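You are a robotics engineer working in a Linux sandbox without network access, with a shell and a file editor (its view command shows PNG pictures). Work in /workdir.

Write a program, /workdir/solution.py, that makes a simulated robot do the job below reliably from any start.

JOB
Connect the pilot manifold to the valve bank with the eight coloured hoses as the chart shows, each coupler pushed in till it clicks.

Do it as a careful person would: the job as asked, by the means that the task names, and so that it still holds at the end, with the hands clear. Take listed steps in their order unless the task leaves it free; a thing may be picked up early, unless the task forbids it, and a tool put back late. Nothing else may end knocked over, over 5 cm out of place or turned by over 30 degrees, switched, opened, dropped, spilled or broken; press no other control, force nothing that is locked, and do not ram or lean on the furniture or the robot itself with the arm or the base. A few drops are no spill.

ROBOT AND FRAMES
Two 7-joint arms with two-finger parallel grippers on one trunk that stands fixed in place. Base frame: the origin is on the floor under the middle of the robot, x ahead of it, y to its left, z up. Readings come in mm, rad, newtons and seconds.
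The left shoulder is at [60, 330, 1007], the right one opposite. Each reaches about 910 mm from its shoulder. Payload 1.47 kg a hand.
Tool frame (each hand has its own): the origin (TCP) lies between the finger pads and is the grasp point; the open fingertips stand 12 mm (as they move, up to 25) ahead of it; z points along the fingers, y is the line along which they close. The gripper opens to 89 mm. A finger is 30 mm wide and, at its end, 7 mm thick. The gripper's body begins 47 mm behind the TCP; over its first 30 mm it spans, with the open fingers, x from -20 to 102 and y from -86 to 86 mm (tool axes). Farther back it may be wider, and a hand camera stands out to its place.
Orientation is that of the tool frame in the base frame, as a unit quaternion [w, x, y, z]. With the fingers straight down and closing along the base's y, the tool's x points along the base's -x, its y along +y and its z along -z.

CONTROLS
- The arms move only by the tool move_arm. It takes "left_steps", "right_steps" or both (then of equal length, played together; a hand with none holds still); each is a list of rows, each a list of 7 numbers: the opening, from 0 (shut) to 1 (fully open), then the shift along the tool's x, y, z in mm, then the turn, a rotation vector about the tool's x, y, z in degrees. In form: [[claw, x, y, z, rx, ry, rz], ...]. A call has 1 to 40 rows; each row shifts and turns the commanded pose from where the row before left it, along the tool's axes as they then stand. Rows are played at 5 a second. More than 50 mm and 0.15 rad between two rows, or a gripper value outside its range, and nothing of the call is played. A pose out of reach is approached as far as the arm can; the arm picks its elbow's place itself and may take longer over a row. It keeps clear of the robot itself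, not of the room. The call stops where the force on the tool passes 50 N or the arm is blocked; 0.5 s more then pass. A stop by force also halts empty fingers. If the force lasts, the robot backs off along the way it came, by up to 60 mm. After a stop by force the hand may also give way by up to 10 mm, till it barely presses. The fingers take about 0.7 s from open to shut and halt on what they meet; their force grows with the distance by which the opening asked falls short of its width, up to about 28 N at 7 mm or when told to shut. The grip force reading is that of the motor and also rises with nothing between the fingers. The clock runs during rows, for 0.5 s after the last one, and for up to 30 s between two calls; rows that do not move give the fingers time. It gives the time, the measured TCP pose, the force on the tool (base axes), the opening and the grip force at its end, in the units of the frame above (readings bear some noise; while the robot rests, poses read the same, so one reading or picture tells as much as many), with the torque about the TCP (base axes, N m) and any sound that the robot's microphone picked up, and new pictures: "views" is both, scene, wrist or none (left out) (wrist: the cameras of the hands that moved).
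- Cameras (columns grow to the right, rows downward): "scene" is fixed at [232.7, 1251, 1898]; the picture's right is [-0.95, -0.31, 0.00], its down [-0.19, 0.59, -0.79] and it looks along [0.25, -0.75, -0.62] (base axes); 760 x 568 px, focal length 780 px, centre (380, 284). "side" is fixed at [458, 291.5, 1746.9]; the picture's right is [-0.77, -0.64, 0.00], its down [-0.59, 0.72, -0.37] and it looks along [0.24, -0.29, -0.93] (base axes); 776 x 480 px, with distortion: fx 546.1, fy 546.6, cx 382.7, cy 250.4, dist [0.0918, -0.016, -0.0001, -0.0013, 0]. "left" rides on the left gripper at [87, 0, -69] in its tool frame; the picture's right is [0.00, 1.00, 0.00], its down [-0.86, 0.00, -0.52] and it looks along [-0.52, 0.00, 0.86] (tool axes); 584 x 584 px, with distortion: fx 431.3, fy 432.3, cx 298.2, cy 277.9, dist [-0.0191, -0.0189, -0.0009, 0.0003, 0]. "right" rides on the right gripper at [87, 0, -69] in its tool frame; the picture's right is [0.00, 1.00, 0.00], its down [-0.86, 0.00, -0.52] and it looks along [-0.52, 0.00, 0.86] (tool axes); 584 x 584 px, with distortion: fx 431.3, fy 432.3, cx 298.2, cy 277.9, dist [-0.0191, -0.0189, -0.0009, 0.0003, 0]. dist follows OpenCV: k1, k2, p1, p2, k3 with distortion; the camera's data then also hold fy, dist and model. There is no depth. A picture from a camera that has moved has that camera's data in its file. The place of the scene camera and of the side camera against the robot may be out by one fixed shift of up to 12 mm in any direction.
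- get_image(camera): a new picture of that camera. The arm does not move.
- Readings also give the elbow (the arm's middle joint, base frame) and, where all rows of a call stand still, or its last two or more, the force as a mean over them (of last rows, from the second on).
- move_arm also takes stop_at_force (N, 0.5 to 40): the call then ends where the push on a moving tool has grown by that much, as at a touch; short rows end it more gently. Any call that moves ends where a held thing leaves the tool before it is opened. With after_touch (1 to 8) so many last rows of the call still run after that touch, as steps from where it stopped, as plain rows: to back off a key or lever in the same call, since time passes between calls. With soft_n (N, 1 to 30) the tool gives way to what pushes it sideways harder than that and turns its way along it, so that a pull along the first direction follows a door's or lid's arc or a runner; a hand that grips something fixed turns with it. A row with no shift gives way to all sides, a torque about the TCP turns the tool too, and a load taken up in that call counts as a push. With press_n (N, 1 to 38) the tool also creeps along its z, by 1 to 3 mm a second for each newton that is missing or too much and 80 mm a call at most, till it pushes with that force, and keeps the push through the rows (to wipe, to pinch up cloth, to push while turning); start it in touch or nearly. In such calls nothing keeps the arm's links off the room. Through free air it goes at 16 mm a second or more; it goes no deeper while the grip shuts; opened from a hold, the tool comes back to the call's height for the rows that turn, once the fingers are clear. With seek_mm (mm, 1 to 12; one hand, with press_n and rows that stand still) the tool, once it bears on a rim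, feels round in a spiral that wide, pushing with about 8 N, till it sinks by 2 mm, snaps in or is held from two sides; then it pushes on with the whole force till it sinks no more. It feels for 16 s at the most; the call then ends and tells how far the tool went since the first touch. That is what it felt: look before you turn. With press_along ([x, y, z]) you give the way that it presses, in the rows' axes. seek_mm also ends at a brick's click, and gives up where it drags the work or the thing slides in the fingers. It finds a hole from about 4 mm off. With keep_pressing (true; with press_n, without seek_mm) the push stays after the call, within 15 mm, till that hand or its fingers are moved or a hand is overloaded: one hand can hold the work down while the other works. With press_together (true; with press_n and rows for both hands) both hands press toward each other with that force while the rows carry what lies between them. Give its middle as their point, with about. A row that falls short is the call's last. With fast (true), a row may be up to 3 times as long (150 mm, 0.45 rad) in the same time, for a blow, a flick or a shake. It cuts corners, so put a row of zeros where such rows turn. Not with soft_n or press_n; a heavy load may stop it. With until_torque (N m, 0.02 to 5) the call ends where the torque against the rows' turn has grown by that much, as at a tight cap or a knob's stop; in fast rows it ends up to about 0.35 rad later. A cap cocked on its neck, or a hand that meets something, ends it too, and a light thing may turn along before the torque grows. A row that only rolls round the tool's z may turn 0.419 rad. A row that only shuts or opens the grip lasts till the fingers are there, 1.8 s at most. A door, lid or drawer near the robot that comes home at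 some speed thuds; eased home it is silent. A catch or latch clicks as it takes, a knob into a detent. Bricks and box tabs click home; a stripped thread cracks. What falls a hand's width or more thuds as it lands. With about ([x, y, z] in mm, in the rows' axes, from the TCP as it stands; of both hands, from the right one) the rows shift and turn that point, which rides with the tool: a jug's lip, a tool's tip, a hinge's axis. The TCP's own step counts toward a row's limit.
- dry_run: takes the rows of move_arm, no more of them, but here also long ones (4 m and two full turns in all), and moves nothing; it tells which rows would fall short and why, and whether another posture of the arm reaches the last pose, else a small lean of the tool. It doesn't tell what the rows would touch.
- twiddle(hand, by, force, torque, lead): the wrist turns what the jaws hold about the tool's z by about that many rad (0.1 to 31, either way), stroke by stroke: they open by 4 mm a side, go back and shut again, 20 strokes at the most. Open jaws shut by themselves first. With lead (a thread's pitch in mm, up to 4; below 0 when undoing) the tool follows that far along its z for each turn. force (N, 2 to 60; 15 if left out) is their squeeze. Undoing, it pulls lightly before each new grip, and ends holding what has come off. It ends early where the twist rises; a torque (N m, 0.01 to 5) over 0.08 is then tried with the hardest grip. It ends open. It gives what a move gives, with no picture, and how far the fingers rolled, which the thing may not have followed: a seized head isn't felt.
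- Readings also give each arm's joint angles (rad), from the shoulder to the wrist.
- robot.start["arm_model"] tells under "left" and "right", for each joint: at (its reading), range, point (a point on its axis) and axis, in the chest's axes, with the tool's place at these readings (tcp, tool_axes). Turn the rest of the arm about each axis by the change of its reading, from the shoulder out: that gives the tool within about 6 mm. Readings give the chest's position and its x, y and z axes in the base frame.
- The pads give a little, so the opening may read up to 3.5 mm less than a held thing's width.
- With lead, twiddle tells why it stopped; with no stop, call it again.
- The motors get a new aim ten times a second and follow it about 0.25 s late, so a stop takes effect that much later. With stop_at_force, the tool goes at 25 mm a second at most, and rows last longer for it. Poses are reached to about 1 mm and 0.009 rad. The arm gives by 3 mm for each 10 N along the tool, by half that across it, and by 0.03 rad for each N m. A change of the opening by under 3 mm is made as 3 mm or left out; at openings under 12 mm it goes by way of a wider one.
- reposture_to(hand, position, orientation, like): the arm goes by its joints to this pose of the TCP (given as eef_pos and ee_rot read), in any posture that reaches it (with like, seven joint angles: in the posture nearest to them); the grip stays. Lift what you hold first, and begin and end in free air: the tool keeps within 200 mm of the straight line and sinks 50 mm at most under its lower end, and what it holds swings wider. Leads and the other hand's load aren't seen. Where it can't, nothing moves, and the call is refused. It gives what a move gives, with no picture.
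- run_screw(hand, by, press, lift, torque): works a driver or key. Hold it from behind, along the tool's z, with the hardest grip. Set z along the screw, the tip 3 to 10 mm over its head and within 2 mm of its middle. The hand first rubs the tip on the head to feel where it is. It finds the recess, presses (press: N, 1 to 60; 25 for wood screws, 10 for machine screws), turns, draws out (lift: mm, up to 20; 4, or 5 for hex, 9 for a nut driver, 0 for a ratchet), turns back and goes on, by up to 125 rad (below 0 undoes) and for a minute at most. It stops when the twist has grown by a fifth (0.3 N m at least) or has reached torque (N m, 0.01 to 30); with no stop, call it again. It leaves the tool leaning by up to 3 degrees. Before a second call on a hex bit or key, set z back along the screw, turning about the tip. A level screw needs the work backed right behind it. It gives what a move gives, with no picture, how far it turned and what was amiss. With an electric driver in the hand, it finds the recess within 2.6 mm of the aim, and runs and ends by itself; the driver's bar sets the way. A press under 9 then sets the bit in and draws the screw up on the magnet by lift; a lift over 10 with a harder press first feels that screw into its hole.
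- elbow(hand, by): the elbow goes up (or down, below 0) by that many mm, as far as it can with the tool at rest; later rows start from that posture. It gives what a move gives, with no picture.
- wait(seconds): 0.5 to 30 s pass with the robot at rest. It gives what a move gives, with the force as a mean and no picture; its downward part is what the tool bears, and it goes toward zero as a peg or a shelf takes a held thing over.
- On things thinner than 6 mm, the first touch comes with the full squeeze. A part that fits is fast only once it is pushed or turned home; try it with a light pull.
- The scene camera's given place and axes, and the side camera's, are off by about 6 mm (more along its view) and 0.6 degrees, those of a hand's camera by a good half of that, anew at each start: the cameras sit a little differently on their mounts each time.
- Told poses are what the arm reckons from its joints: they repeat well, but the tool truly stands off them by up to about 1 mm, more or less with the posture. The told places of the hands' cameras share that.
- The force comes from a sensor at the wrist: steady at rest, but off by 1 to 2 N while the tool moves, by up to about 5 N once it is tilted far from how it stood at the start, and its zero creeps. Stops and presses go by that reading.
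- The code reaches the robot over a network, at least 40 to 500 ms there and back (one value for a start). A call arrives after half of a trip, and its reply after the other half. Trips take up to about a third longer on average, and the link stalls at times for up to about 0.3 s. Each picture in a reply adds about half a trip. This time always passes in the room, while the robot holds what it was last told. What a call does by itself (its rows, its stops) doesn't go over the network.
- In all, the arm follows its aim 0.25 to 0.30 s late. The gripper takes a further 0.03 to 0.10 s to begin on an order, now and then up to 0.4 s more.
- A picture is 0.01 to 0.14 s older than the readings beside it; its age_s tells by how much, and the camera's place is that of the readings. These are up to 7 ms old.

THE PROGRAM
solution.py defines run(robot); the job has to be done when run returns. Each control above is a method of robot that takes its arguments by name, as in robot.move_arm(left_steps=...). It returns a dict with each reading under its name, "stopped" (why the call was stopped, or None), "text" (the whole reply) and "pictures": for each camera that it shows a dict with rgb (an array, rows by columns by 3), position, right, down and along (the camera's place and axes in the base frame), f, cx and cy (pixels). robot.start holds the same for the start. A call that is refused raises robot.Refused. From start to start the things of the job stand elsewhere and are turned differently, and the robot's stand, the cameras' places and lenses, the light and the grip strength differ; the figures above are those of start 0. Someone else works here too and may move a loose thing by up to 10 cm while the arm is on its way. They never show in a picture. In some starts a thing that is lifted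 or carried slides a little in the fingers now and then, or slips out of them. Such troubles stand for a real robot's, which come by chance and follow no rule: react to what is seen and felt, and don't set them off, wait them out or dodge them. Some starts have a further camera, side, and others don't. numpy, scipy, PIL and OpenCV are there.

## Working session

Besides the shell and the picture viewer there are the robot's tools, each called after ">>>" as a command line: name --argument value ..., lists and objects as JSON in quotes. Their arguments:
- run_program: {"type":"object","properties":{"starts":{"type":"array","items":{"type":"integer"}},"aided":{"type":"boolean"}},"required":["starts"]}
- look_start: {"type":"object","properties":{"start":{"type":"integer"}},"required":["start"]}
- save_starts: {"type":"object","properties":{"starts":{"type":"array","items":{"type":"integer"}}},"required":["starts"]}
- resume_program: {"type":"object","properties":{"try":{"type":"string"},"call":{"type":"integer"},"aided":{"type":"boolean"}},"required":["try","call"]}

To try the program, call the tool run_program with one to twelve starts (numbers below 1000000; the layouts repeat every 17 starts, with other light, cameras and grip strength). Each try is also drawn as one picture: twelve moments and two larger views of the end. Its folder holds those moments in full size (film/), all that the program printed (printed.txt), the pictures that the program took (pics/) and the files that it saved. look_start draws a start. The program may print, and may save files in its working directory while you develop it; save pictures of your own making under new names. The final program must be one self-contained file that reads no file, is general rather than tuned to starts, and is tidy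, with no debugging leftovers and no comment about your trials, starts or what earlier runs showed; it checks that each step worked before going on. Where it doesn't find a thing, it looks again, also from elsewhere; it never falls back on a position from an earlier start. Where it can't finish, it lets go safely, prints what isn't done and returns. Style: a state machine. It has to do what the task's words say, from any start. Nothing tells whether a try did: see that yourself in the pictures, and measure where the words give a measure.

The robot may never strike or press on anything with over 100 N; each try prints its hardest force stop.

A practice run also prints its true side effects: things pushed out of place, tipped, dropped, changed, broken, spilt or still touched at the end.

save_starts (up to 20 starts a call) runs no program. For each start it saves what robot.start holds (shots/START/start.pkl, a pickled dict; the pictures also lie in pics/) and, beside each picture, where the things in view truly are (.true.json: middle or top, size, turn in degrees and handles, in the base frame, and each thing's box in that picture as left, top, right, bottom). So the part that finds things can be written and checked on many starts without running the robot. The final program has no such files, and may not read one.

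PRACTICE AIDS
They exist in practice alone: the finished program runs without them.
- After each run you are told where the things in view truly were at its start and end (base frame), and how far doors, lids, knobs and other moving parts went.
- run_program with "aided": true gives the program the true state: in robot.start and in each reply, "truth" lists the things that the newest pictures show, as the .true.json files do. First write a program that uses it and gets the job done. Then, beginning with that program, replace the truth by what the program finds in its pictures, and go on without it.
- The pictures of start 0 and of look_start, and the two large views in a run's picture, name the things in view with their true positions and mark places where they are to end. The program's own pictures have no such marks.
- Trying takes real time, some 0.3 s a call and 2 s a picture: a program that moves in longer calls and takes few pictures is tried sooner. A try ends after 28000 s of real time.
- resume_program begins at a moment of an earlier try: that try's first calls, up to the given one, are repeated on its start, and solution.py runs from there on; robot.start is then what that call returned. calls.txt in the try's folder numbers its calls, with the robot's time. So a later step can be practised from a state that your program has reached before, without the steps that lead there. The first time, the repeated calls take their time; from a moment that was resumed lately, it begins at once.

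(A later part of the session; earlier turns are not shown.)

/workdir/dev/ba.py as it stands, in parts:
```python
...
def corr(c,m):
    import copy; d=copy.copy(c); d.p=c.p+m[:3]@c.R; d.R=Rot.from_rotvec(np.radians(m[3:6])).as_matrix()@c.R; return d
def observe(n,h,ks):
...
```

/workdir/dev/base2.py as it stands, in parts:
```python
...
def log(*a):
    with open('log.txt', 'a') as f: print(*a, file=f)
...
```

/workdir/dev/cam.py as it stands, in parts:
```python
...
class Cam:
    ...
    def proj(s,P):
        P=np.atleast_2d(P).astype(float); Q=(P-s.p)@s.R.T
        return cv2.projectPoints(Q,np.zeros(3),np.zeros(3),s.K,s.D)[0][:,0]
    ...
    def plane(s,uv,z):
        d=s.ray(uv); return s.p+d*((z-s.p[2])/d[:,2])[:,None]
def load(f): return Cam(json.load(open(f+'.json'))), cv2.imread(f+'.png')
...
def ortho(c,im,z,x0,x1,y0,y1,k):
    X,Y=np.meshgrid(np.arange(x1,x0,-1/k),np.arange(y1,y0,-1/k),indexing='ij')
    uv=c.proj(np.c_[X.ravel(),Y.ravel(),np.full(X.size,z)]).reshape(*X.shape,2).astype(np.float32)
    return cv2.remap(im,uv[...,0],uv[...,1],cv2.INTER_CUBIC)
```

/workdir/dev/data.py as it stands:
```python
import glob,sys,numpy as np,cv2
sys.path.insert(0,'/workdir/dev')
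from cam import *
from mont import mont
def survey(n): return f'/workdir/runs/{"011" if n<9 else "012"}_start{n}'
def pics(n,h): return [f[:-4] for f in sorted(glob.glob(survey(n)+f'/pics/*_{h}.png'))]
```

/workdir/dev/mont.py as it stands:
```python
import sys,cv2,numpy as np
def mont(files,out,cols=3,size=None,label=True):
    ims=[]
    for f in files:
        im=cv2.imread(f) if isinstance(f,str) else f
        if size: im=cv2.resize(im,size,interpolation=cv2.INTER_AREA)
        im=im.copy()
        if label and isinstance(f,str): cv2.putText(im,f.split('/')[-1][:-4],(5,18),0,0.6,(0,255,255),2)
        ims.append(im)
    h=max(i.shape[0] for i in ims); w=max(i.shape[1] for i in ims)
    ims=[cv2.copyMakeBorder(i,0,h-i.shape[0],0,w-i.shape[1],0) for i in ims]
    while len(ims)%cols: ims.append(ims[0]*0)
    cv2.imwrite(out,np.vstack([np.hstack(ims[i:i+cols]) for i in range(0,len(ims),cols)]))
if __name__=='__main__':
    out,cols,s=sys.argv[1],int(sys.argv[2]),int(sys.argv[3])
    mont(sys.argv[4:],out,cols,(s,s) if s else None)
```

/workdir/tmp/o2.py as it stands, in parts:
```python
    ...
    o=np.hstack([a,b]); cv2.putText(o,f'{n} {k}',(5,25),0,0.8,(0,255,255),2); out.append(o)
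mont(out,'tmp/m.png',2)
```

View /workdir/runs/014_start8/film.png

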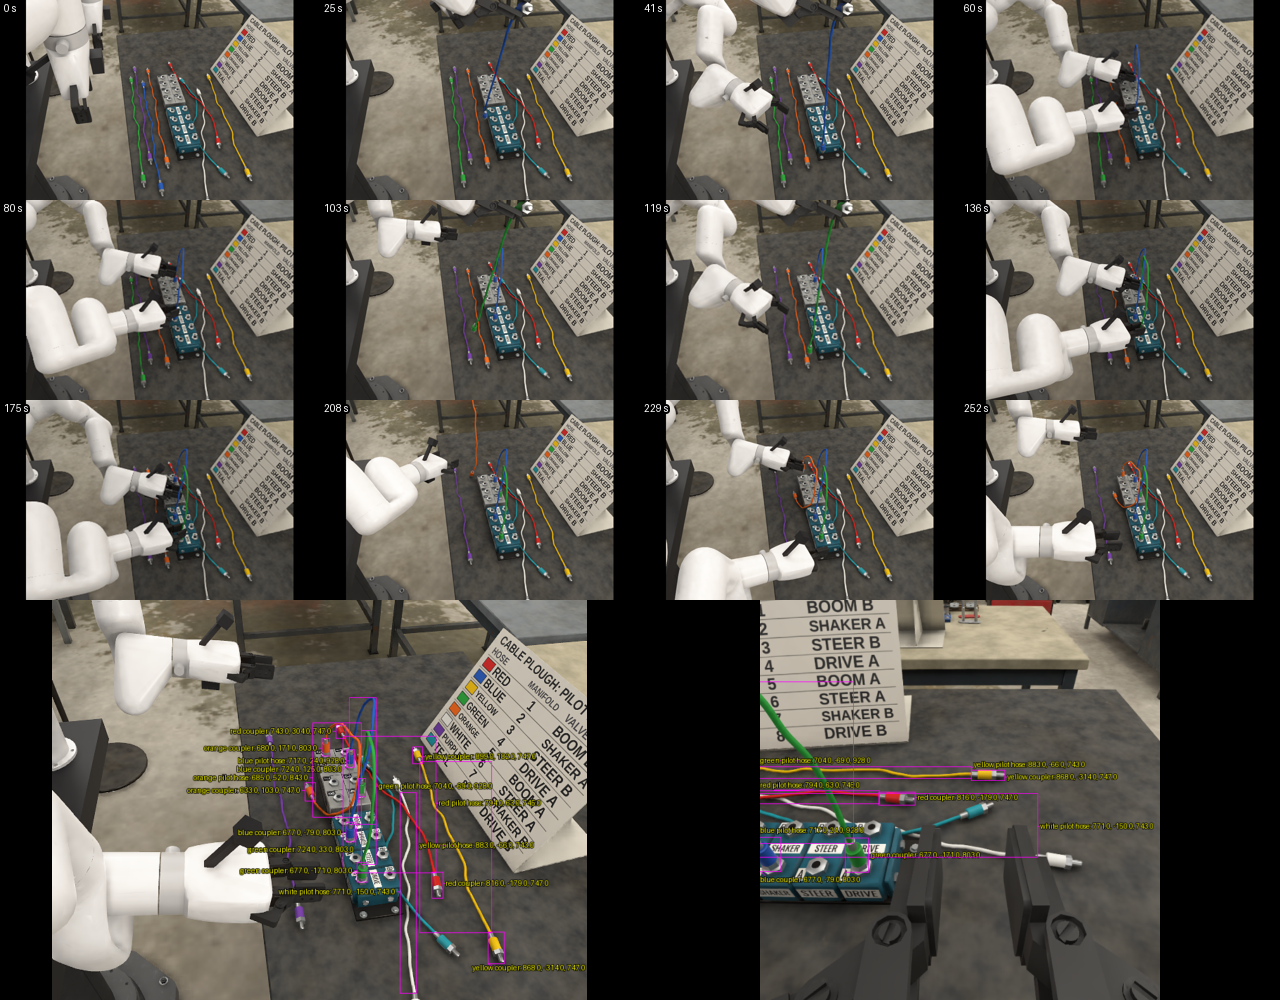

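```bash
cd /workdir && ls tmp | head -80; cat > /tmp/o.py <<'E'
import sys; sys.path.insert(0,'dev')
from data import *
ims=[]
for n in range(17):
    o=[]
    for h,(y0,y1) in (('left',(0,480)),('right',(-480,0))):
        c,im=load(pics(n,h)[1]); o.append(ortho(c,im,745,490,1010,y0,y1,0.66))
    m=min(a.shape[0] for a in o); im=np.hstack([a[:m] for a in o]); cv2.putText(im,str(n),(5,22),0,0.8,(0,255,255),2); ims.append(im)
mont(ims[:9],'tmp/lay_a.png',3); mont(ims[9:],'tmp/lay_b.png',3)
E
python3 /tmp/o.py
```

```text
a.py
k1.py
k2.py
m.png
m2.png
o1.py
o2.py
scene0.png
scene1.png
side0.png
side1.png
```

View /workdir/tmp/lay_a.png

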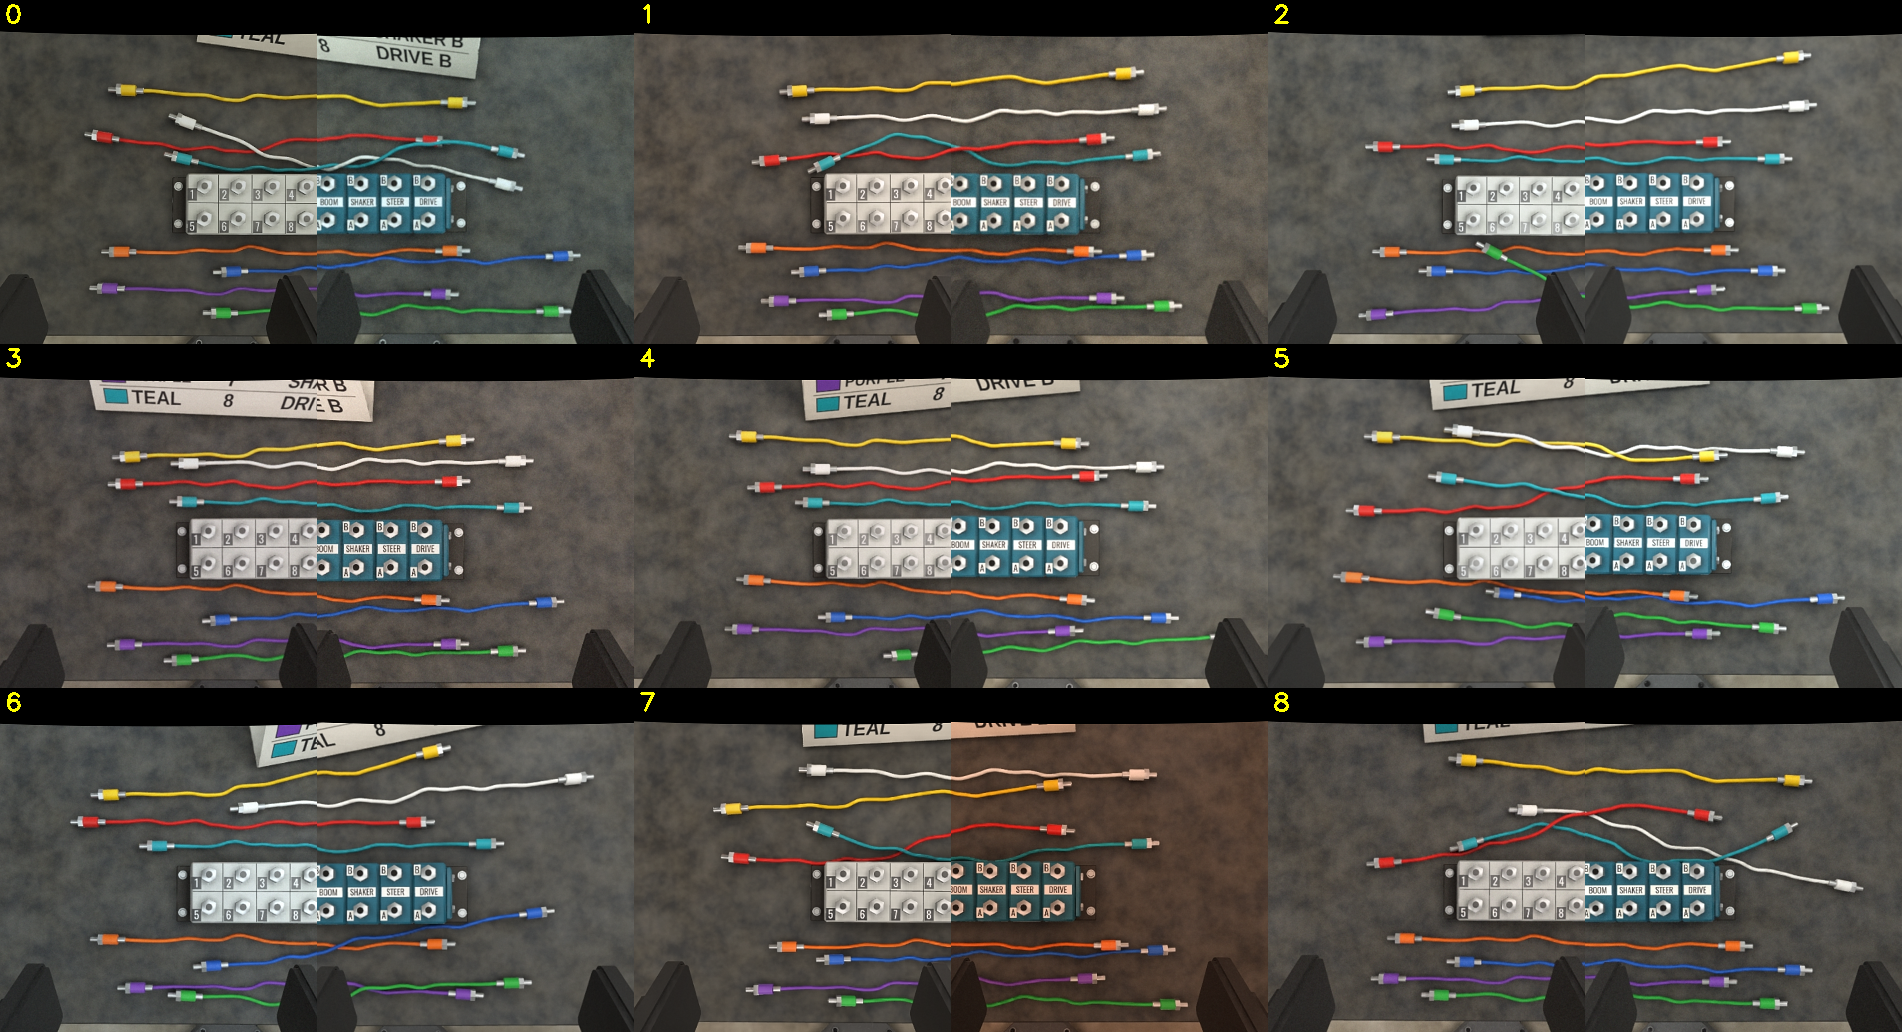

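View /workdir/tmp/lay_b.png

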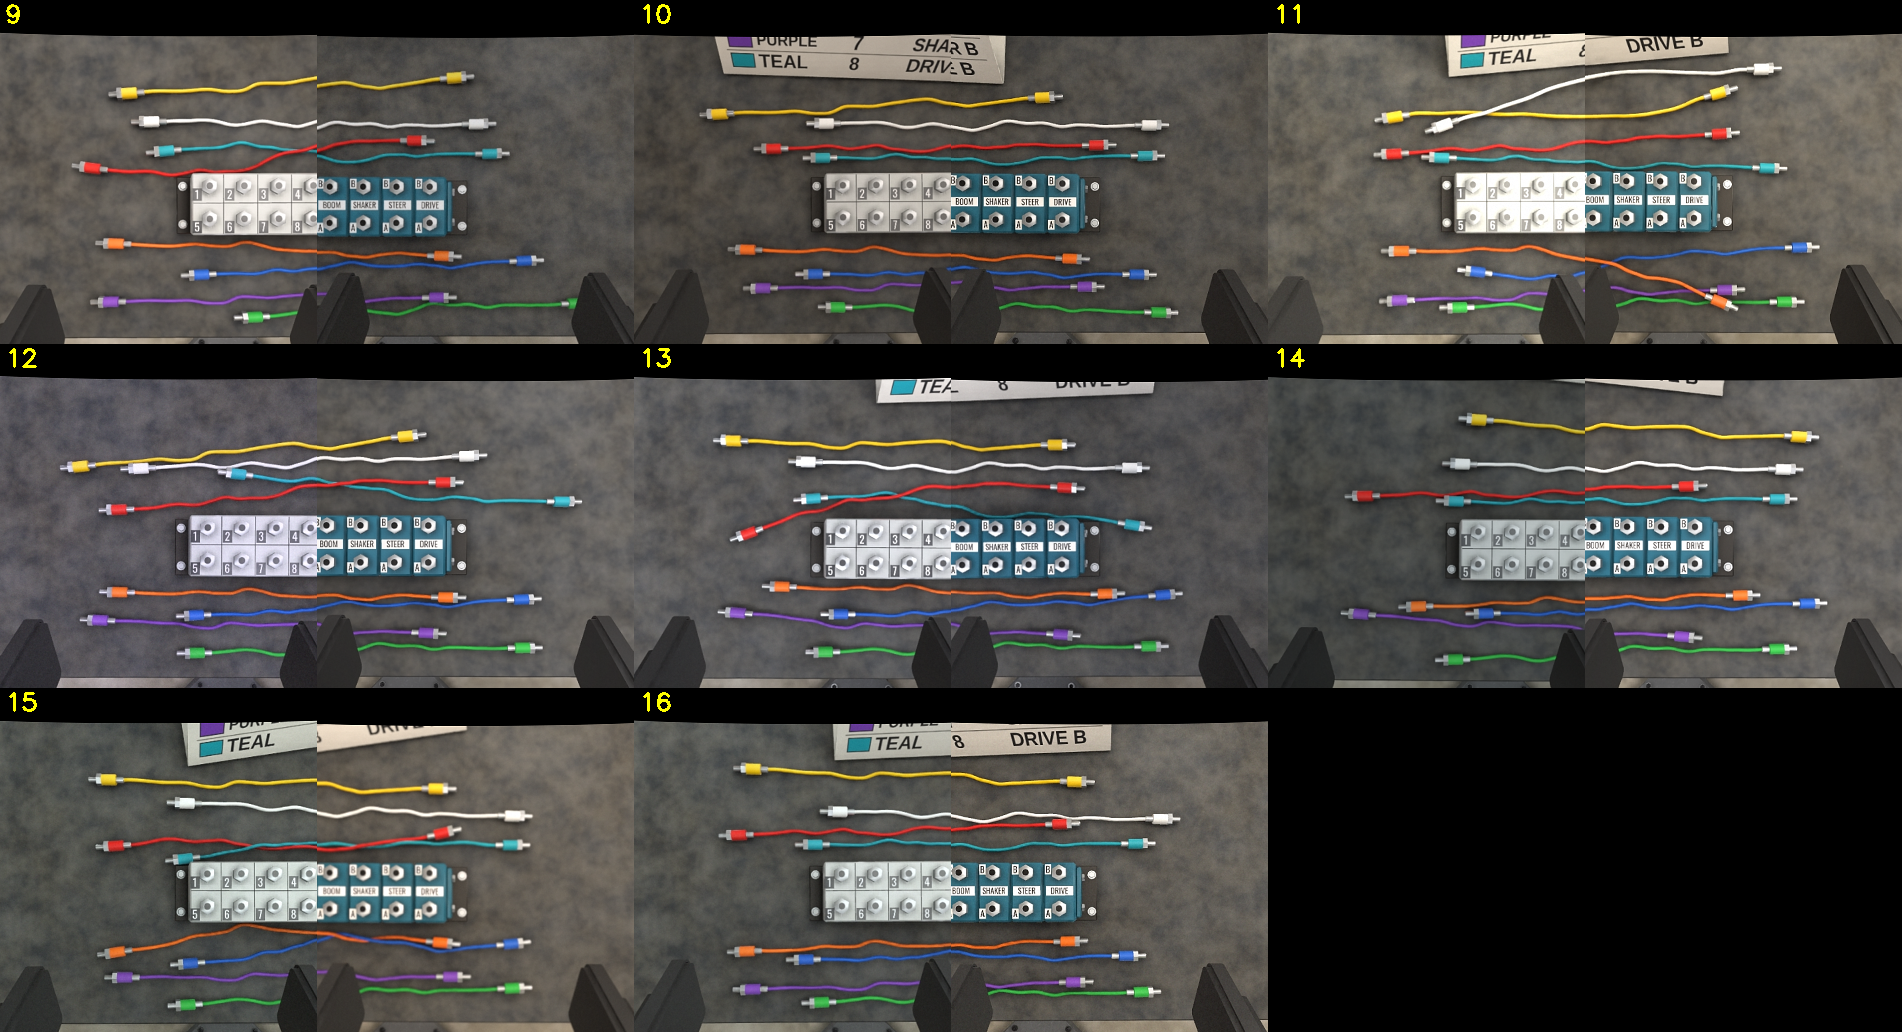

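```bash
cd /workdir && cat > /tmp/c.py <<'E'
import sys; sys.path.insert(0,'dev')
from data import *
import matplotlib
E
python3 /tmp/c.py; cat > /tmp/c.py <<'E'
import sys; sys.path.insert(0,'dev')
from data import *
np.set_printoptions(precision=2,suppress=True,linewidth=200)
W=np.zeros((300,1440,3),np.uint8); V=np.zeros((300,1440,3),np.uint8)
for n in range(17):
  for h,(y0,y1) in (('left',(0,480)),('right',(-480,0))):
    c,im=load(pics(n,h)[1]); o=ortho(c,im,745,520,890,y0,y1,1).astype(np.float32)
    X,Y=np.meshgrid(np.arange(890,520,-1.),np.arange(y1,y0,-1.),indexing='ij')
    ok=~((X>640)&(X<765)&(abs(Y)<240))
    t=np.median(o[ok],0); w=o/t
    hsv=cv2.cvtColor(w,cv2.COLOR_BGR2HSV)
    ch=hsv[...,1]*hsv[...,2]
    m=ok&(ch>0.5); m=cv2.erode(m.astype(np.uint8),np.ones((3,3)))>0
    wh=ok&(hsv[...,1]<0.3)&(hsv[...,2]>1.7); wh=cv2.erode(wh.astype(np.uint8),np.ones((9,9)))>0
    tab=ok&(abs(hsv[...,2]-1)<0.4)
    print(n,h,t,'white',np.median(w[wh],0) if wh.any() else None,'table chroma p90',np.percentile(ch[tab],90).round(2))
    col=np.clip(w[m]*80,0,255).astype(np.uint8)
    W[(299-hsv[...,1][m]*299).astype(int).clip(0,299),(((hsv[...,0][m]+30)%360)*4).astype(int)]=col
    V[(299-hsv[...,2][m]*70).astype(int).clip(0,299),(((hsv[...,0][m]+30)%360)*4).astype(int)]=col
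for a in range(-30,330,30):
    cv2.line(W,((a+30)*4,0),((a+30)*4,300),(90,90,90)); cv2.putText(W,str(a),((a+30)*4+2,290),0,0.5,(255,255,255))
cv2.imwrite('tmp/m.png',np.vstack([W,V]))
E
python3 /tmp/c.py
```

```text
0 left [59. 66. 68.] white [3.36 3.12 2.99] table chroma p90 0.06
0 right [76. 81. 75.] white [3.11 2.9  2.87] table chroma p90 0.07
1 left [68. 76. 83.] white [3.37 3.13 3.  ] table chroma p90 0.06
1 right [77. 86. 92.] white [3.12 2.92 2.76] table chroma p90 0.06
2 left [80. 86. 87.] white [3.15 2.94 2.86] table chroma p90 0.06
2 right [88. 93. 93.] white [2.9  2.74 2.74] table chroma p90 0.05
3 left [68. 71. 76.] white [3.24 3.11 2.93] table chroma p90 0.07
3 right [76. 83. 89.] white [2.99 2.83 2.73] table chroma p90 0.07
4 left [73. 79. 84.] white [3.12 2.95 2.88] table chroma p90 0.06
4 right [87. 95. 98.] white [2.87 2.68 2.6 ] table chroma p90 0.05
5 left [79. 85. 87.] white [3.1  2.87 2.78] table chroma p90 0.06
5 right [90. 95. 93.] white [2.82 2.67 2.73] table chroma p90 0.06
6 left [73. 76. 74.] white [3.47 3.33 3.3 ] table chroma p90 0.07
6 right [78. 82. 83.] white [3.15 3.06 3.02] table chroma p90 0.05
7 left [65. 72. 77.] white [3.45 3.25 3.14] table chroma p90 0.06
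7 right [46. 58. 76.] white [3.61 3.33 3.18] table chroma p90 0.07
8 left [66. 72. 77.] white [3.45 3.29 3.19] table chroma p90 0.06
8 right [69. 74. 76.] white [3.28 3.18 3.11] table chroma p90 0.06
9 left [83. 89. 94.] white [3.06 2.87 2.71] table chroma p90 0.06
9 right [73. 76. 78.] white [2.96 2.84 2.77] table chroma p90 0.06
10 left [61. 67. 71.] white [3.5  3.34 3.26] table chroma p90 0.06
10 right [69. 74. 78.] white [2.96 2.89 2.83] table chroma p90 0.06
11 left [ 87.  96. 101.] white [2.92 2.66 2.52] table chroma p90 0.06
11 right [ 87.  97. 103.] white None table chroma p90 0.05
12 left [89. 84. 87.] white [2.86 2.9  2.86] table chroma p90 0.07
12 right [90. 92. 94.] white [2.82 2.77 2.71] table chroma p90 0.05
13 left [87. 87. 88.] white [2.93 2.93 2.9 ] table chroma p90 0.06
13 right [76. 76. 77.] white [3.08 3.02 2.99] table chroma p90 0.05
14 left [66. 68. 67.] white [3.24 3.13 3.06] table chroma p90 0.06
14 right [90. 94. 96.] white [2.83 2.71 2.66] table chroma p90 0.05
15 left [73. 77. 75.] white [3.4  3.27 3.23] table chroma p90 0.06
15 right [84. 92. 98.] white [3.01 2.77 2.6 ] table chroma p90 0.05
16 left [74. 78. 77.] white [3.3  3.17 3.1 ] table chroma p90 0.06
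16 right [82. 88. 92.] white [3.01 2.86 2.75] table chroma p90 0.06Traceback (most recent call last):
  File "/tmp/c.py", line 3, in <module>
    import matplotlib
ModuleNotFoundError: No module named 'matplotlib'
```

View /workdir/tmp/m.png

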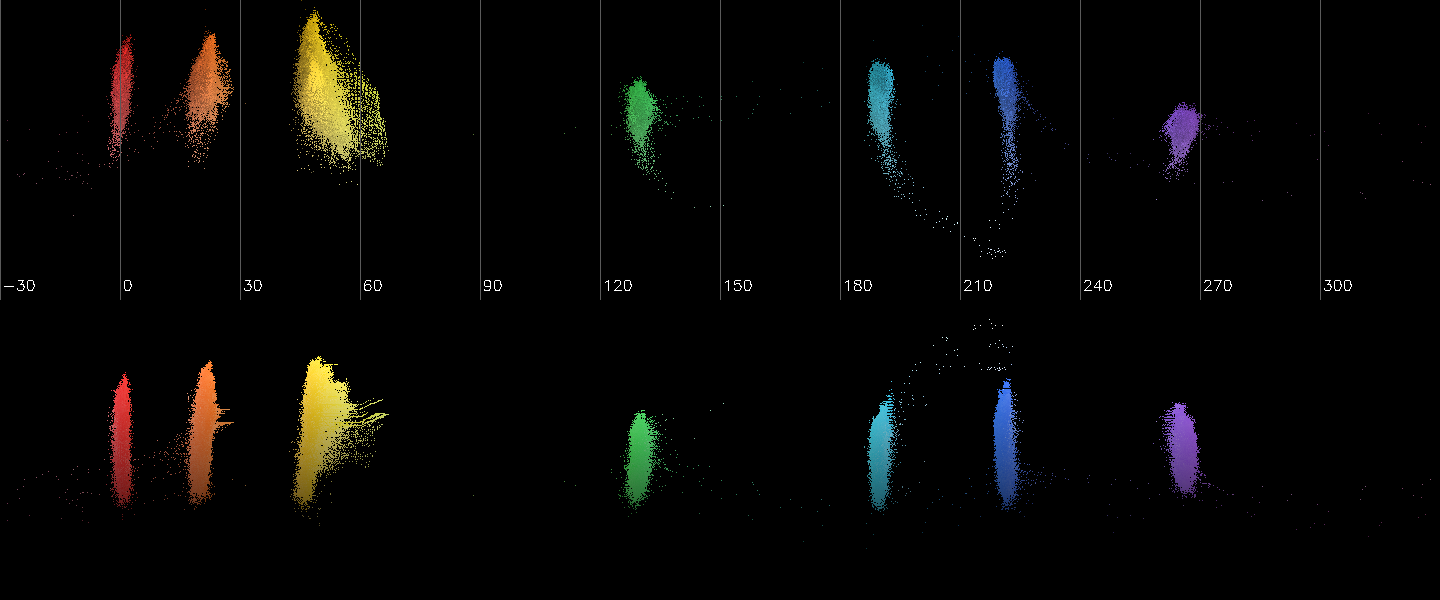

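```bash
cd /workdir && cat > /tmp/c.py <<'E'
import sys; sys.path.insert(0,'dev')
from data import *
ims=[]
for n,h,k,x,y in ((0,'right',1,747,-290),(0,'left',1,835,200),(11,'right',1,905,-275),(15,'right',1,860,-300),(5,'left',1,920,180),(14,'left',1,875,190),(7,'right',1,925,-285),(1,'right',1,630,-225)):
    c,im=load(pics(n,h)[k]); ims.append(ortho(c,im,747,x-35,x+35,y-55,y+55,4))
mont(ims,'tmp/m.png',4)
E
python3 /tmp/c.py; python3 dev/mont.py tmp/m2.png 3 0 runs/014_start8/pics/0{29,37,38,39}_left.png runs/014_start8/pics/046_{left,right}.png
```

```text
(no output)
```

View /workdir/tmp/m.png

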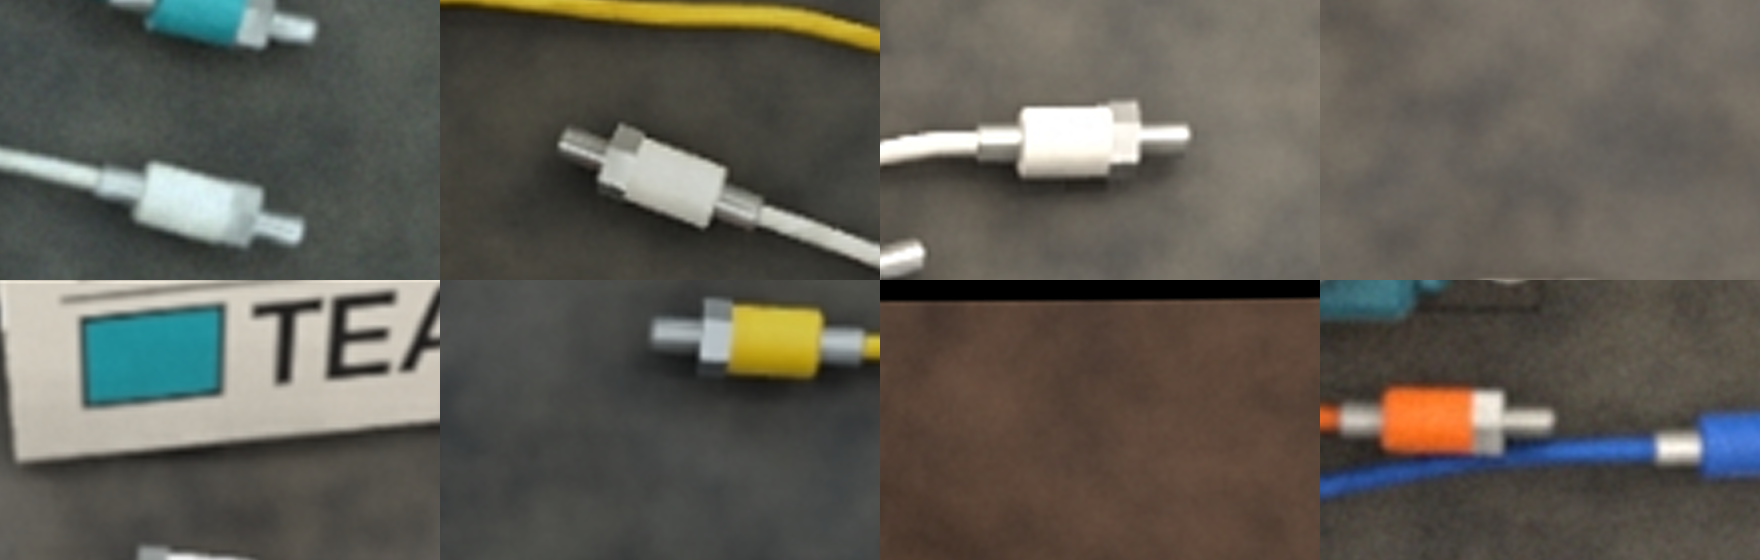

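View /workdir/tmp/m2.png

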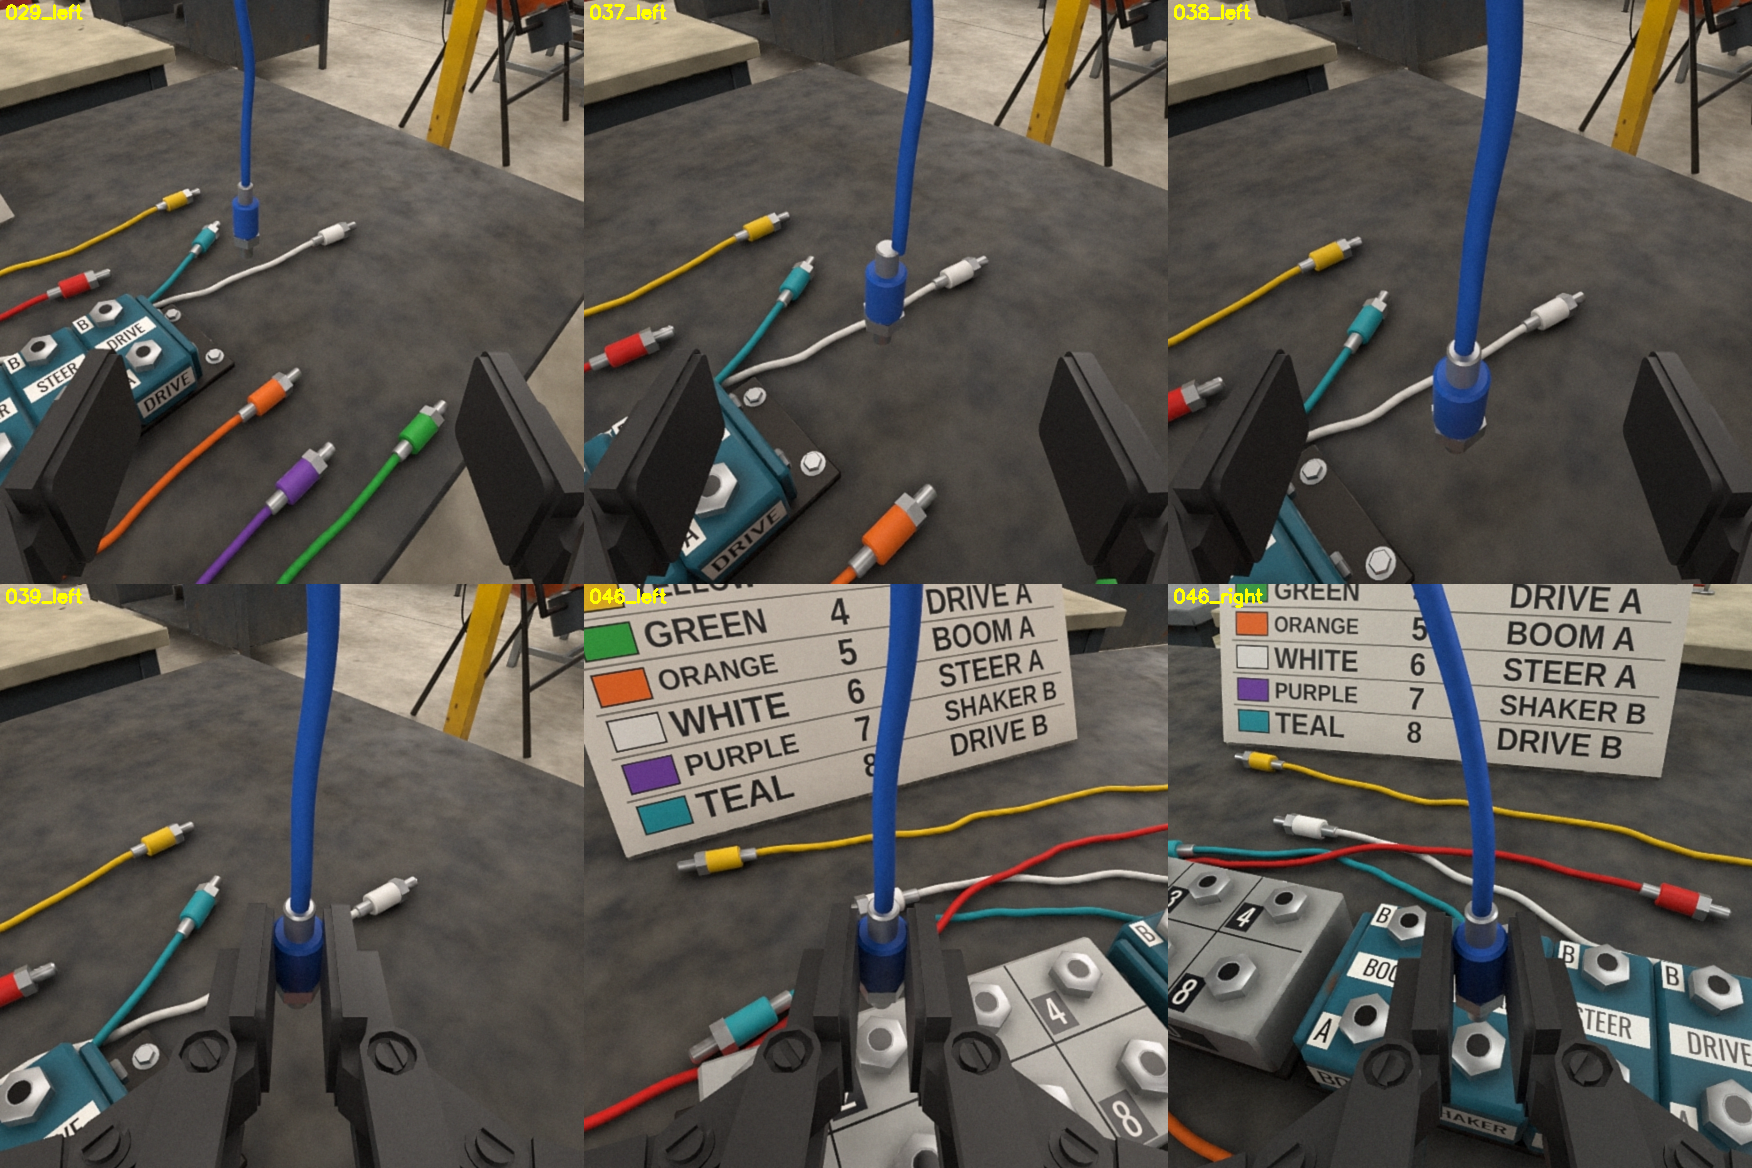

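```bash
cd /workdir && grep -n "pic\|views" runs/011_start0/solution.py | tail -20; cat > /tmp/b.py <<'E'
import sys; sys.path.insert(0,'dev')
import ba,pickle
from ba import *
PAT=np.array([[22 if i<4 else -22,171-46*(i%4)] for i in range(8)]+[[x,-33-46*i] for x in (25,-25) for i in range(4)],float)
try: OBS=pickle.load(open('tmp/obs.pkl','rb'))
except: 
    OBS={n:{h:observe(n,h,[1,2,3,4,5,6,7,8,9]) for h in ('left','right')} for n in range(17)}; pickle.dump(OBS,open('tmp/obs.pkl','wb'))
def solve(n,ks,foc=False):
    O={h:[o for o in OBS[n][h] if o[0] in ks] for h in OBS[n]}
    G=[(hi,oo[0][1],[o[2] for o in oo],np.array([o[3] for o in oo])) for hi,h in enumerate(O) for k in set(o[0] for o in O[h]) for oo in [[o for o in O[h] if o[0]==k]]]
    def res(v):
        a=np.radians(v[15]); P=np.c_[PAT@np.array([[np.cos(a),np.sin(a)],[-np.sin(a),np.cos(a)]]),np.zeros(16)]+v[12:15]; r=[]
        for hi,c0,J,uv in G:
            c=corr(c0,v[6*hi:6*hi+6]); c.K=c.K.copy(); c.K[0,0]*=1+v[16+hi]/100; c.K[1,1]*=1+v[16+hi]/100; Q=P[J]
            r.append(((c.proj(Q)-uv)*np.linalg.norm(Q-c.p,axis=1)[:,None]/431).ravel())
        return np.concatenate(r+[v[:12]*np.tile([.1,.1,.1,1,1,1],2)*0.5,v[16:]*(0.5 if foc else 100)])
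    s=least_squares(res,np.r_[np.zeros(12),702,0,789,0,0,0],loss='soft_l1',f_scale=0.5); return s.x,np.sqrt(np.mean(s.fun[:-14]**2))
full=[solve(n,range(10)) for n in range(17)]; F=np.array([f[0] for f in full])
print('rms',np.array([f[1] for f in full])); print('block',F[:,12:16].mean(0),F[:,12:16].std(0),'mount sd',F[:,:12].std(0))
ff=[solve(n,range(10),True) for n in range(17)]; G=np.array([f[0] for f in ff]); print('rms foc',np.array([f[1] for f in ff])); print('block',G[:,12:16].mean(0),G[:,12:16].std(0),'mount sd',G[:,:12].std(0),G[:,16:].T)
for ks in ([1,4],[1,4,6],[1,4,5],[1,5,6],[1,4,5,6],[1,4,7],[1,4,6,7],[1,6,7,8]):
    A=np.array([solve(n,ks,True)[0] for n in range(17)]); print(ks,np.sqrt(((A-G)**2).mean(0)))
E
python3 /tmp/b.py
```

```text
1:import numpy as np, cv2, pickle, time
53:    def pic(s, cam):
54:        return s.note(s.robot.get_image(camera=cam), 'pic ' + cam)
56:        pickle.dump(s.log, open('log.pkl', 'wb'))
121:            b.pic(h)
123:            b.go(h, [([740, 230 * s, 1000], ins(0, 31))], views='wrist')
124:            b.go(h, [([560, 280 * s, 1000], ins(0, 20))], views='wrist')
125:            b.go(h, [([665, 40 * s, 930], ins(0, 25))], views='wrist')
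126:            b.go(h, [([680, 170 * s, 880], ins(-90 * s, 0) @ rot([0, 1, 0], 0))], views='wrist')
127:            b.go(h, [([680, 190 * s, 880], ins(-150 * s, 0) if False else ins(-60 * s, 10))], claw=0.2, views='wrist')
130:            b.pic(h)
131:            b.go(h, [([660, 110 * s, 850], ins(-15 * s, 80))], claw=1, views='wrist')
132:            b.go(h, [([600, 330 * s, 1000], ins(-15 * s, 80))], views='wrist')
133:        b.pic('scene')
rms [0.5  0.26 0.54 0.57 0.45 0.45 0.56 0.69 0.17 0.36 0.59 1.06 0.26 0.46 0.41 1.07 0.3 ]
block [702.1   -0.24 789.17  -0.02] [0.4  0.7  0.31 0.1 ] mount sd [2.01 1.44 4.22 0.23 0.15 0.25 2.08 1.95 3.96 0.27 0.24 0.17]
rms foc [0.48 0.26 0.49 0.54 0.39 0.44 0.51 0.65 0.16 0.35 0.57 1.06 0.22 0.41 0.4  1.06 0.29]
block [702.06  -0.32 789.22  -0.02] [0.4  0.73 0.34 0.1 ] mount sd [2.1  1.44 3.84 0.22 0.2  0.25 1.98 1.91 4.78 0.27 0.24 0.17] [[-0.62 -0.31 -0.84 -0.45 -1.25  0.29 -0.38 -0.56 -0.36  1.    0.7   0.08 -0.67 -0.78  1.16  0.69  0.19]
 [-0.81 -0.41 -1.64 -1.38 -0.97 -1.12 -1.57 -1.75  0.01  0.07  0.05 -0.19 -0.93 -1.13 -0.36 -0.35  0.39]]
[1, 4] [1.93 1.86 3.07 0.2  0.16 0.15 1.72 1.52 3.53 0.15 0.24 0.13 1.37 1.66 1.9  0.15 0.76 0.95]
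[1, 4, 6] [1.32 3.48 2.16 0.64 0.17 0.41 2.24 2.42 2.82 0.57 0.19 0.39 0.62 1.42 3.21 0.37 0.87 0.98]
[1, 4, 5] [1.07 3.54 2.43 0.68 0.16 0.45 1.83 2.7  2.41 0.61 0.2  0.44 0.61 0.8  2.99 0.41 0.81 1.  ]
[1, 5, 6] [1.48 1.8  2.01 0.27 0.26 0.21 1.49 1.57 2.13 0.18 0.29 0.19 0.72 0.37 2.62 0.15 0.72 1.08]
[1, 4, 5, 6] [0.83 2.57 2.14 0.43 0.17 0.26 1.41 1.9  2.31 0.37 0.18 0.26 0.56 0.69 2.76 0.24 0.76 0.9 ]
[1, 4, 7] [3.01 0.88 2.14 0.31 0.17 0.32 3.29 1.34 2.31 0.33 0.22 0.32 0.76 2.81 0.24 0.35 0.75 0.87]
[1, 4, 6, 7] [0.51 0.81 1.07 0.14 0.11 0.11 0.53 0.92 1.4  0.19 0.1  0.12 0.36 0.6  0.32 0.11 0.45 0.62]
[1, 6, 7, 8] [0.83 1.33 1.17 0.23 0.14 0.12 0.64 1.54 1.97 0.24 0.19 0.13 0.41 0.87 0.32 0.12 0.51 1.02]
```

```bash
cd /workdir && cat > /tmp/b2.py <<'E'
exec(open('/tmp/b.py').read().split('full=')[0])
import json
for n in (11,15,7,8):
    v,_=solve(n,range(10)); a=np.radians(v[15]); P=np.c_[PAT@np.array([[np.cos(a),np.sin(a)],[-np.sin(a),np.cos(a)]]),np.zeros(16)]+v[12:15]
    print(n,v)
    for hi,h in enumerate(('left','right')):
        for k in range(1,10):
            oo=[o for o in OBS[n][h] if o[0]==k]
            if not oo: continue
            c=corr(oo[0][1],v[6*hi:6*hi+6]); e=c.plane(np.array([o[3] for o in oo]),v[14])-P[[o[2] for o in oo]]
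            print('  ',h,k,len(oo),e.mean(0)[:2],e.std(0)[:2],json.load(open(pics(n,h)[k]+'.json')).get('age_s'))
E
python3 /tmp/b2.py; cat runs/011_start0/pics/011_left.json; cat runs/011_start0/calls.txt | head -20
```

```text
11 [  3.82  -1.14   1.93   0.18  -0.12  -0.37   4.08   3.6    1.13  -0.04   0.36  -0.04 702.49  -1.1  788.78  -0.26   0.    -0.  ]
   left 1 10 [-0.12  0.37] [0.14 0.3 ] 0.115
   left 2 7 [ 0.09 -1.32] [0.29 0.74] 0.106
   left 3 4 [ 0.4  -0.01] [0.12 0.1 ] 0.116
   left 4 12 [-0.17 -0.56] [0.09 0.17] 0.121
   left 5 5 [0.03 2.9 ] [0.77 3.57] 0.133
   left 6 5 [-0.13 -0.19] [0.22 0.38] 0.127
   left 7 8 [0.75 0.45] [0.18 0.57] 0.137
   left 8 6 [0.56 0.73] [0.26 0.43] 0.128
   left 9 4 [-0.24  0.51] [0.12 0.08] 0.12
   right 1 10 [0.   0.26] [0.06 0.06] 0.112
   right 2 5 [ 0.17 -0.24] [0.21 0.23] 0.135
   right 3 4 [-0.53 -0.91] [0.08 0.05] 0.112
   right 4 12 [ 0.52 -0.63] [0.08 0.18] 0.107
   right 5 4 [-0.35  0.24] [0.24 0.24] 0.129
   right 6 5 [-0.04 -0.  ] [0.06 0.06] 0.129
   right 7 9 [-0.8   0.14] [0.22 0.24] 0.109
   right 8 6 [-0.69 -0.02] [0.29 0.22] 0.133
   right 9 4 [0.67 0.41] [0.08 0.38] 0.105
15 [  1.57  -1.66   2.23   0.19  -0.1   -0.12  -1.62  -1.38  -4.94   0.03   0.13   0.1  702.16  -1.04 788.39  -0.08   0.    -0.  ]
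   left 1 10 [-0.14 -0.18] [0.13 0.09] 0.037
   left 2 7 [-0.37 -0.15] [0.11 0.2 ] 0.047
   left 3 4 [-0.21 -0.11] [0.02 0.04] 0.044
   left 4 12 [0.11 0.16] [0.16 0.46] 0.045
   left 5 5 [0.47 2.56] [1.15 3.39] 0.026
   left 6 5 [-0.42  0.22] [0.15 0.25] 0.016
   left 7 8 [ 0.75 -0.02] [0.26 0.43] 0.045
   left 8 6 [ 1.05 -0.41] [0.29 0.36] 0.042
   left 9 4 [ 0.53 -0.02] [0.11 0.14] 0.022
   right 1 10 [-0.   0.3] [0.05 0.09] 0.039
   right 2 7 [0.25 0.03] [0.04 0.09] 0.019
   right 3 6 [ 0.26 -0.39] [0.09 0.11] 0.032
   right 4 14 [0.09 0.15] [0.08 0.29] 0.023
   right 5 6 [-0.96  0.5 ] [0.17 0.25] 0.028
   right 6 5 [-0.26  0.37] [0.12 0.16] 0.041
   right 7 10 [-2.22 -2.07] [0.32 0.67] 0.036
   right 8 6 [-2.24 -1.46] [0.23 0.48] 0.033
   right 9 4 [-0.05 -0.01] [0.17 0.28] 0.047
7 [ -0.6   -0.3    0.    -0.     0.01   0.36   2.88   2.65  -0.47  -0.31  -0.22  -0.1  702.56  -0.36 789.4    0.07  -0.    -0.  ]
   left 1 8 [ 0.01 -0.23] [0.03 0.07] 0.111
   left 2 7 [-0.27  0.01] [0.05 0.13] 0.139
   left 3 4 [-0.02  0.11] [0.05 0.07] 0.107
   left 4 12 [-1.27 -0.01] [0.04 0.06] 0.135
   left 5 4 [-0.15 -0.61] [0.12 0.08] 0.123
   left 6 5 [-0.19 -0.36] [0.09 0.12] 0.107
   left 7 8 [ 0.38 -0.19] [0.16 0.41] 0.129
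   left 8 6 [0.32 0.37] [0.11 0.24] 0.127
   left 9 4 [ 1.13 -0.46] [0.09 0.22] 0.131
   right 1 10 [-0.13  0.3 ] [0.25 0.09] 0.114
   right 2 7 [-0.39 -0.09] [0.22 0.3 ] 0.121
   right 3 4 [-0.05 -0.39] [0.11 0.09] 0.129
   right 4 12 [0.99 1.43] [0.19 0.55] 0.11
   right 5 4 [0.41 0.32] [0.2  0.27] 0.128
   right 6 5 [ 0.28 -0.02] [0.11 0.17] 0.132
   right 7 9 [-0.64 -0.52] [0.61 0.15] 0.127
   right 8 6 [-1.17 -0.35] [0.35 0.19] 0.128
   right 9 4 [1.23 0.42] [0.17 0.22] 0.132
8 [ -0.11   1.78  -1.41   0.12  -0.06   0.35  -4.03  -0.02  -0.56   0.01  -0.08  -0.11 702.18   0.43 789.33   0.09  -0.    -0.  ]
   left 1 10 [-0.23 -0.11] [0.04 0.12] 0.028
   left 2 6 [ 0.4  -0.01] [0.03 0.04] 0.033
   left 3 4 [0.15 0.01] [0.09 0.01] 0.045
   left 4 12 [-0.04 -0.02] [0.08 0.11] 0.024
   left 5 4 [-0.11  0.18] [0.02 0.06] 0.027
   left 6 5 [ 0.14 -0.15] [0.02 0.05] 0.035
   left 7 8 [-0.16  0.09] [0.05 0.08] 0.032
   left 8 6 [0.08 0.2 ] [0.06 0.07] 0.053
   left 9 4 [0.18 0.04] [0.03 0.04] 0.042
   right 1 10 [ 0.08 -0.18] [0.09 0.02] 0.036
   right 2 7 [-0.14  0.01] [0.04 0.03] 0.038
   right 3 5 [-0.08  0.04] [0.06 0.  ] 0.05
   right 4 13 [ 0.06 -0.11] [0.12 0.17] 0.052
   right 5 4 [ 0.24 -0.22] [0.05 0.06] 0.042
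   right 6 5 [-0.03  0.14] [0.06 0.05] 0.04
   right 7 10 [-0.04  0.2 ] [0.09 0.08] 0.051
   right 8 6 [0.   0.06] [0.05 0.07] 0.045
   right 9 4 [0.02 0.27] [0.13 0.08] 0.054
{"position": [780.4, 229.6, 1104.6], "right": [-0.002, -1.0, 0.0067], "down": [-1.0, 0.002, 0.0081], "along": [-0.0081, -0.0067, -1.0], "f": 431.3, "cx": 298.2, "cy": 277.9, "fy": 432.3, "dist": [-0.0191, -0.0189, -0.0009, 0.0003, 0], "model": "radial", "age_s": 0.053}1 2.0 s reposture_to
2 4.0 s reposture_to
3 6.0 s reposture_to
4 8.0 s reposture_to
5 9.9 s reposture_to
6 11.8 s reposture_to
7 12.0 s get_image
8 12.3 s get_image
9 13.7 s move_arm
10 15.8 s move_arm
11 18.3 s move_arm
12 21.5 s move_arm
13 23.1 s move_arm
14 24.9 s reposture_to
15 26.7 s reposture_to
16 28.5 s reposture_to
17 28.7 s get_image
18 30.1 s move_arm
19 32.3 s move_arm
20 33.7 s move_arm
```

```bash
cd /workdir && ls runs/011_start0; cat > /tmp/b3.py <<'E'
exec(open('/tmp/b.py').read().split('def solve')[0])
exec(open('dev/base2.py').read()); exec(open('dev/kin2.py').read())
L=pickle.load(open(survey(0)+'/log.pkl','rb')); print(type(L),len(L)); print(L[8] if not isinstance(L[8],dict) else list(L[8].keys()))
E
python3 /tmp/b3.py | cut -c1-1500
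```

```text
calls.txt
film
film.png
log.pkl
log.txt
pics
printed.txt
solution.py
<class 'list'> 31
['stopped', 'text', 'time', 'left_eef_pos', 'left_ee_rot', 'left_force', 'left_wrist_torque', 'left_finger_gap', 'left_grip_force', 'left_joint angles', 'left_elbow', 'right_eef_pos', 'right_ee_rot', 'right_force', 'right_wrist_torque', 'right_finger_gap', 'right_grip_force', 'right_joint angles', 'right_elbow', "left joints allow a turn about the tool's z of", 'chest position', 'chest axes', 'pictures']
```

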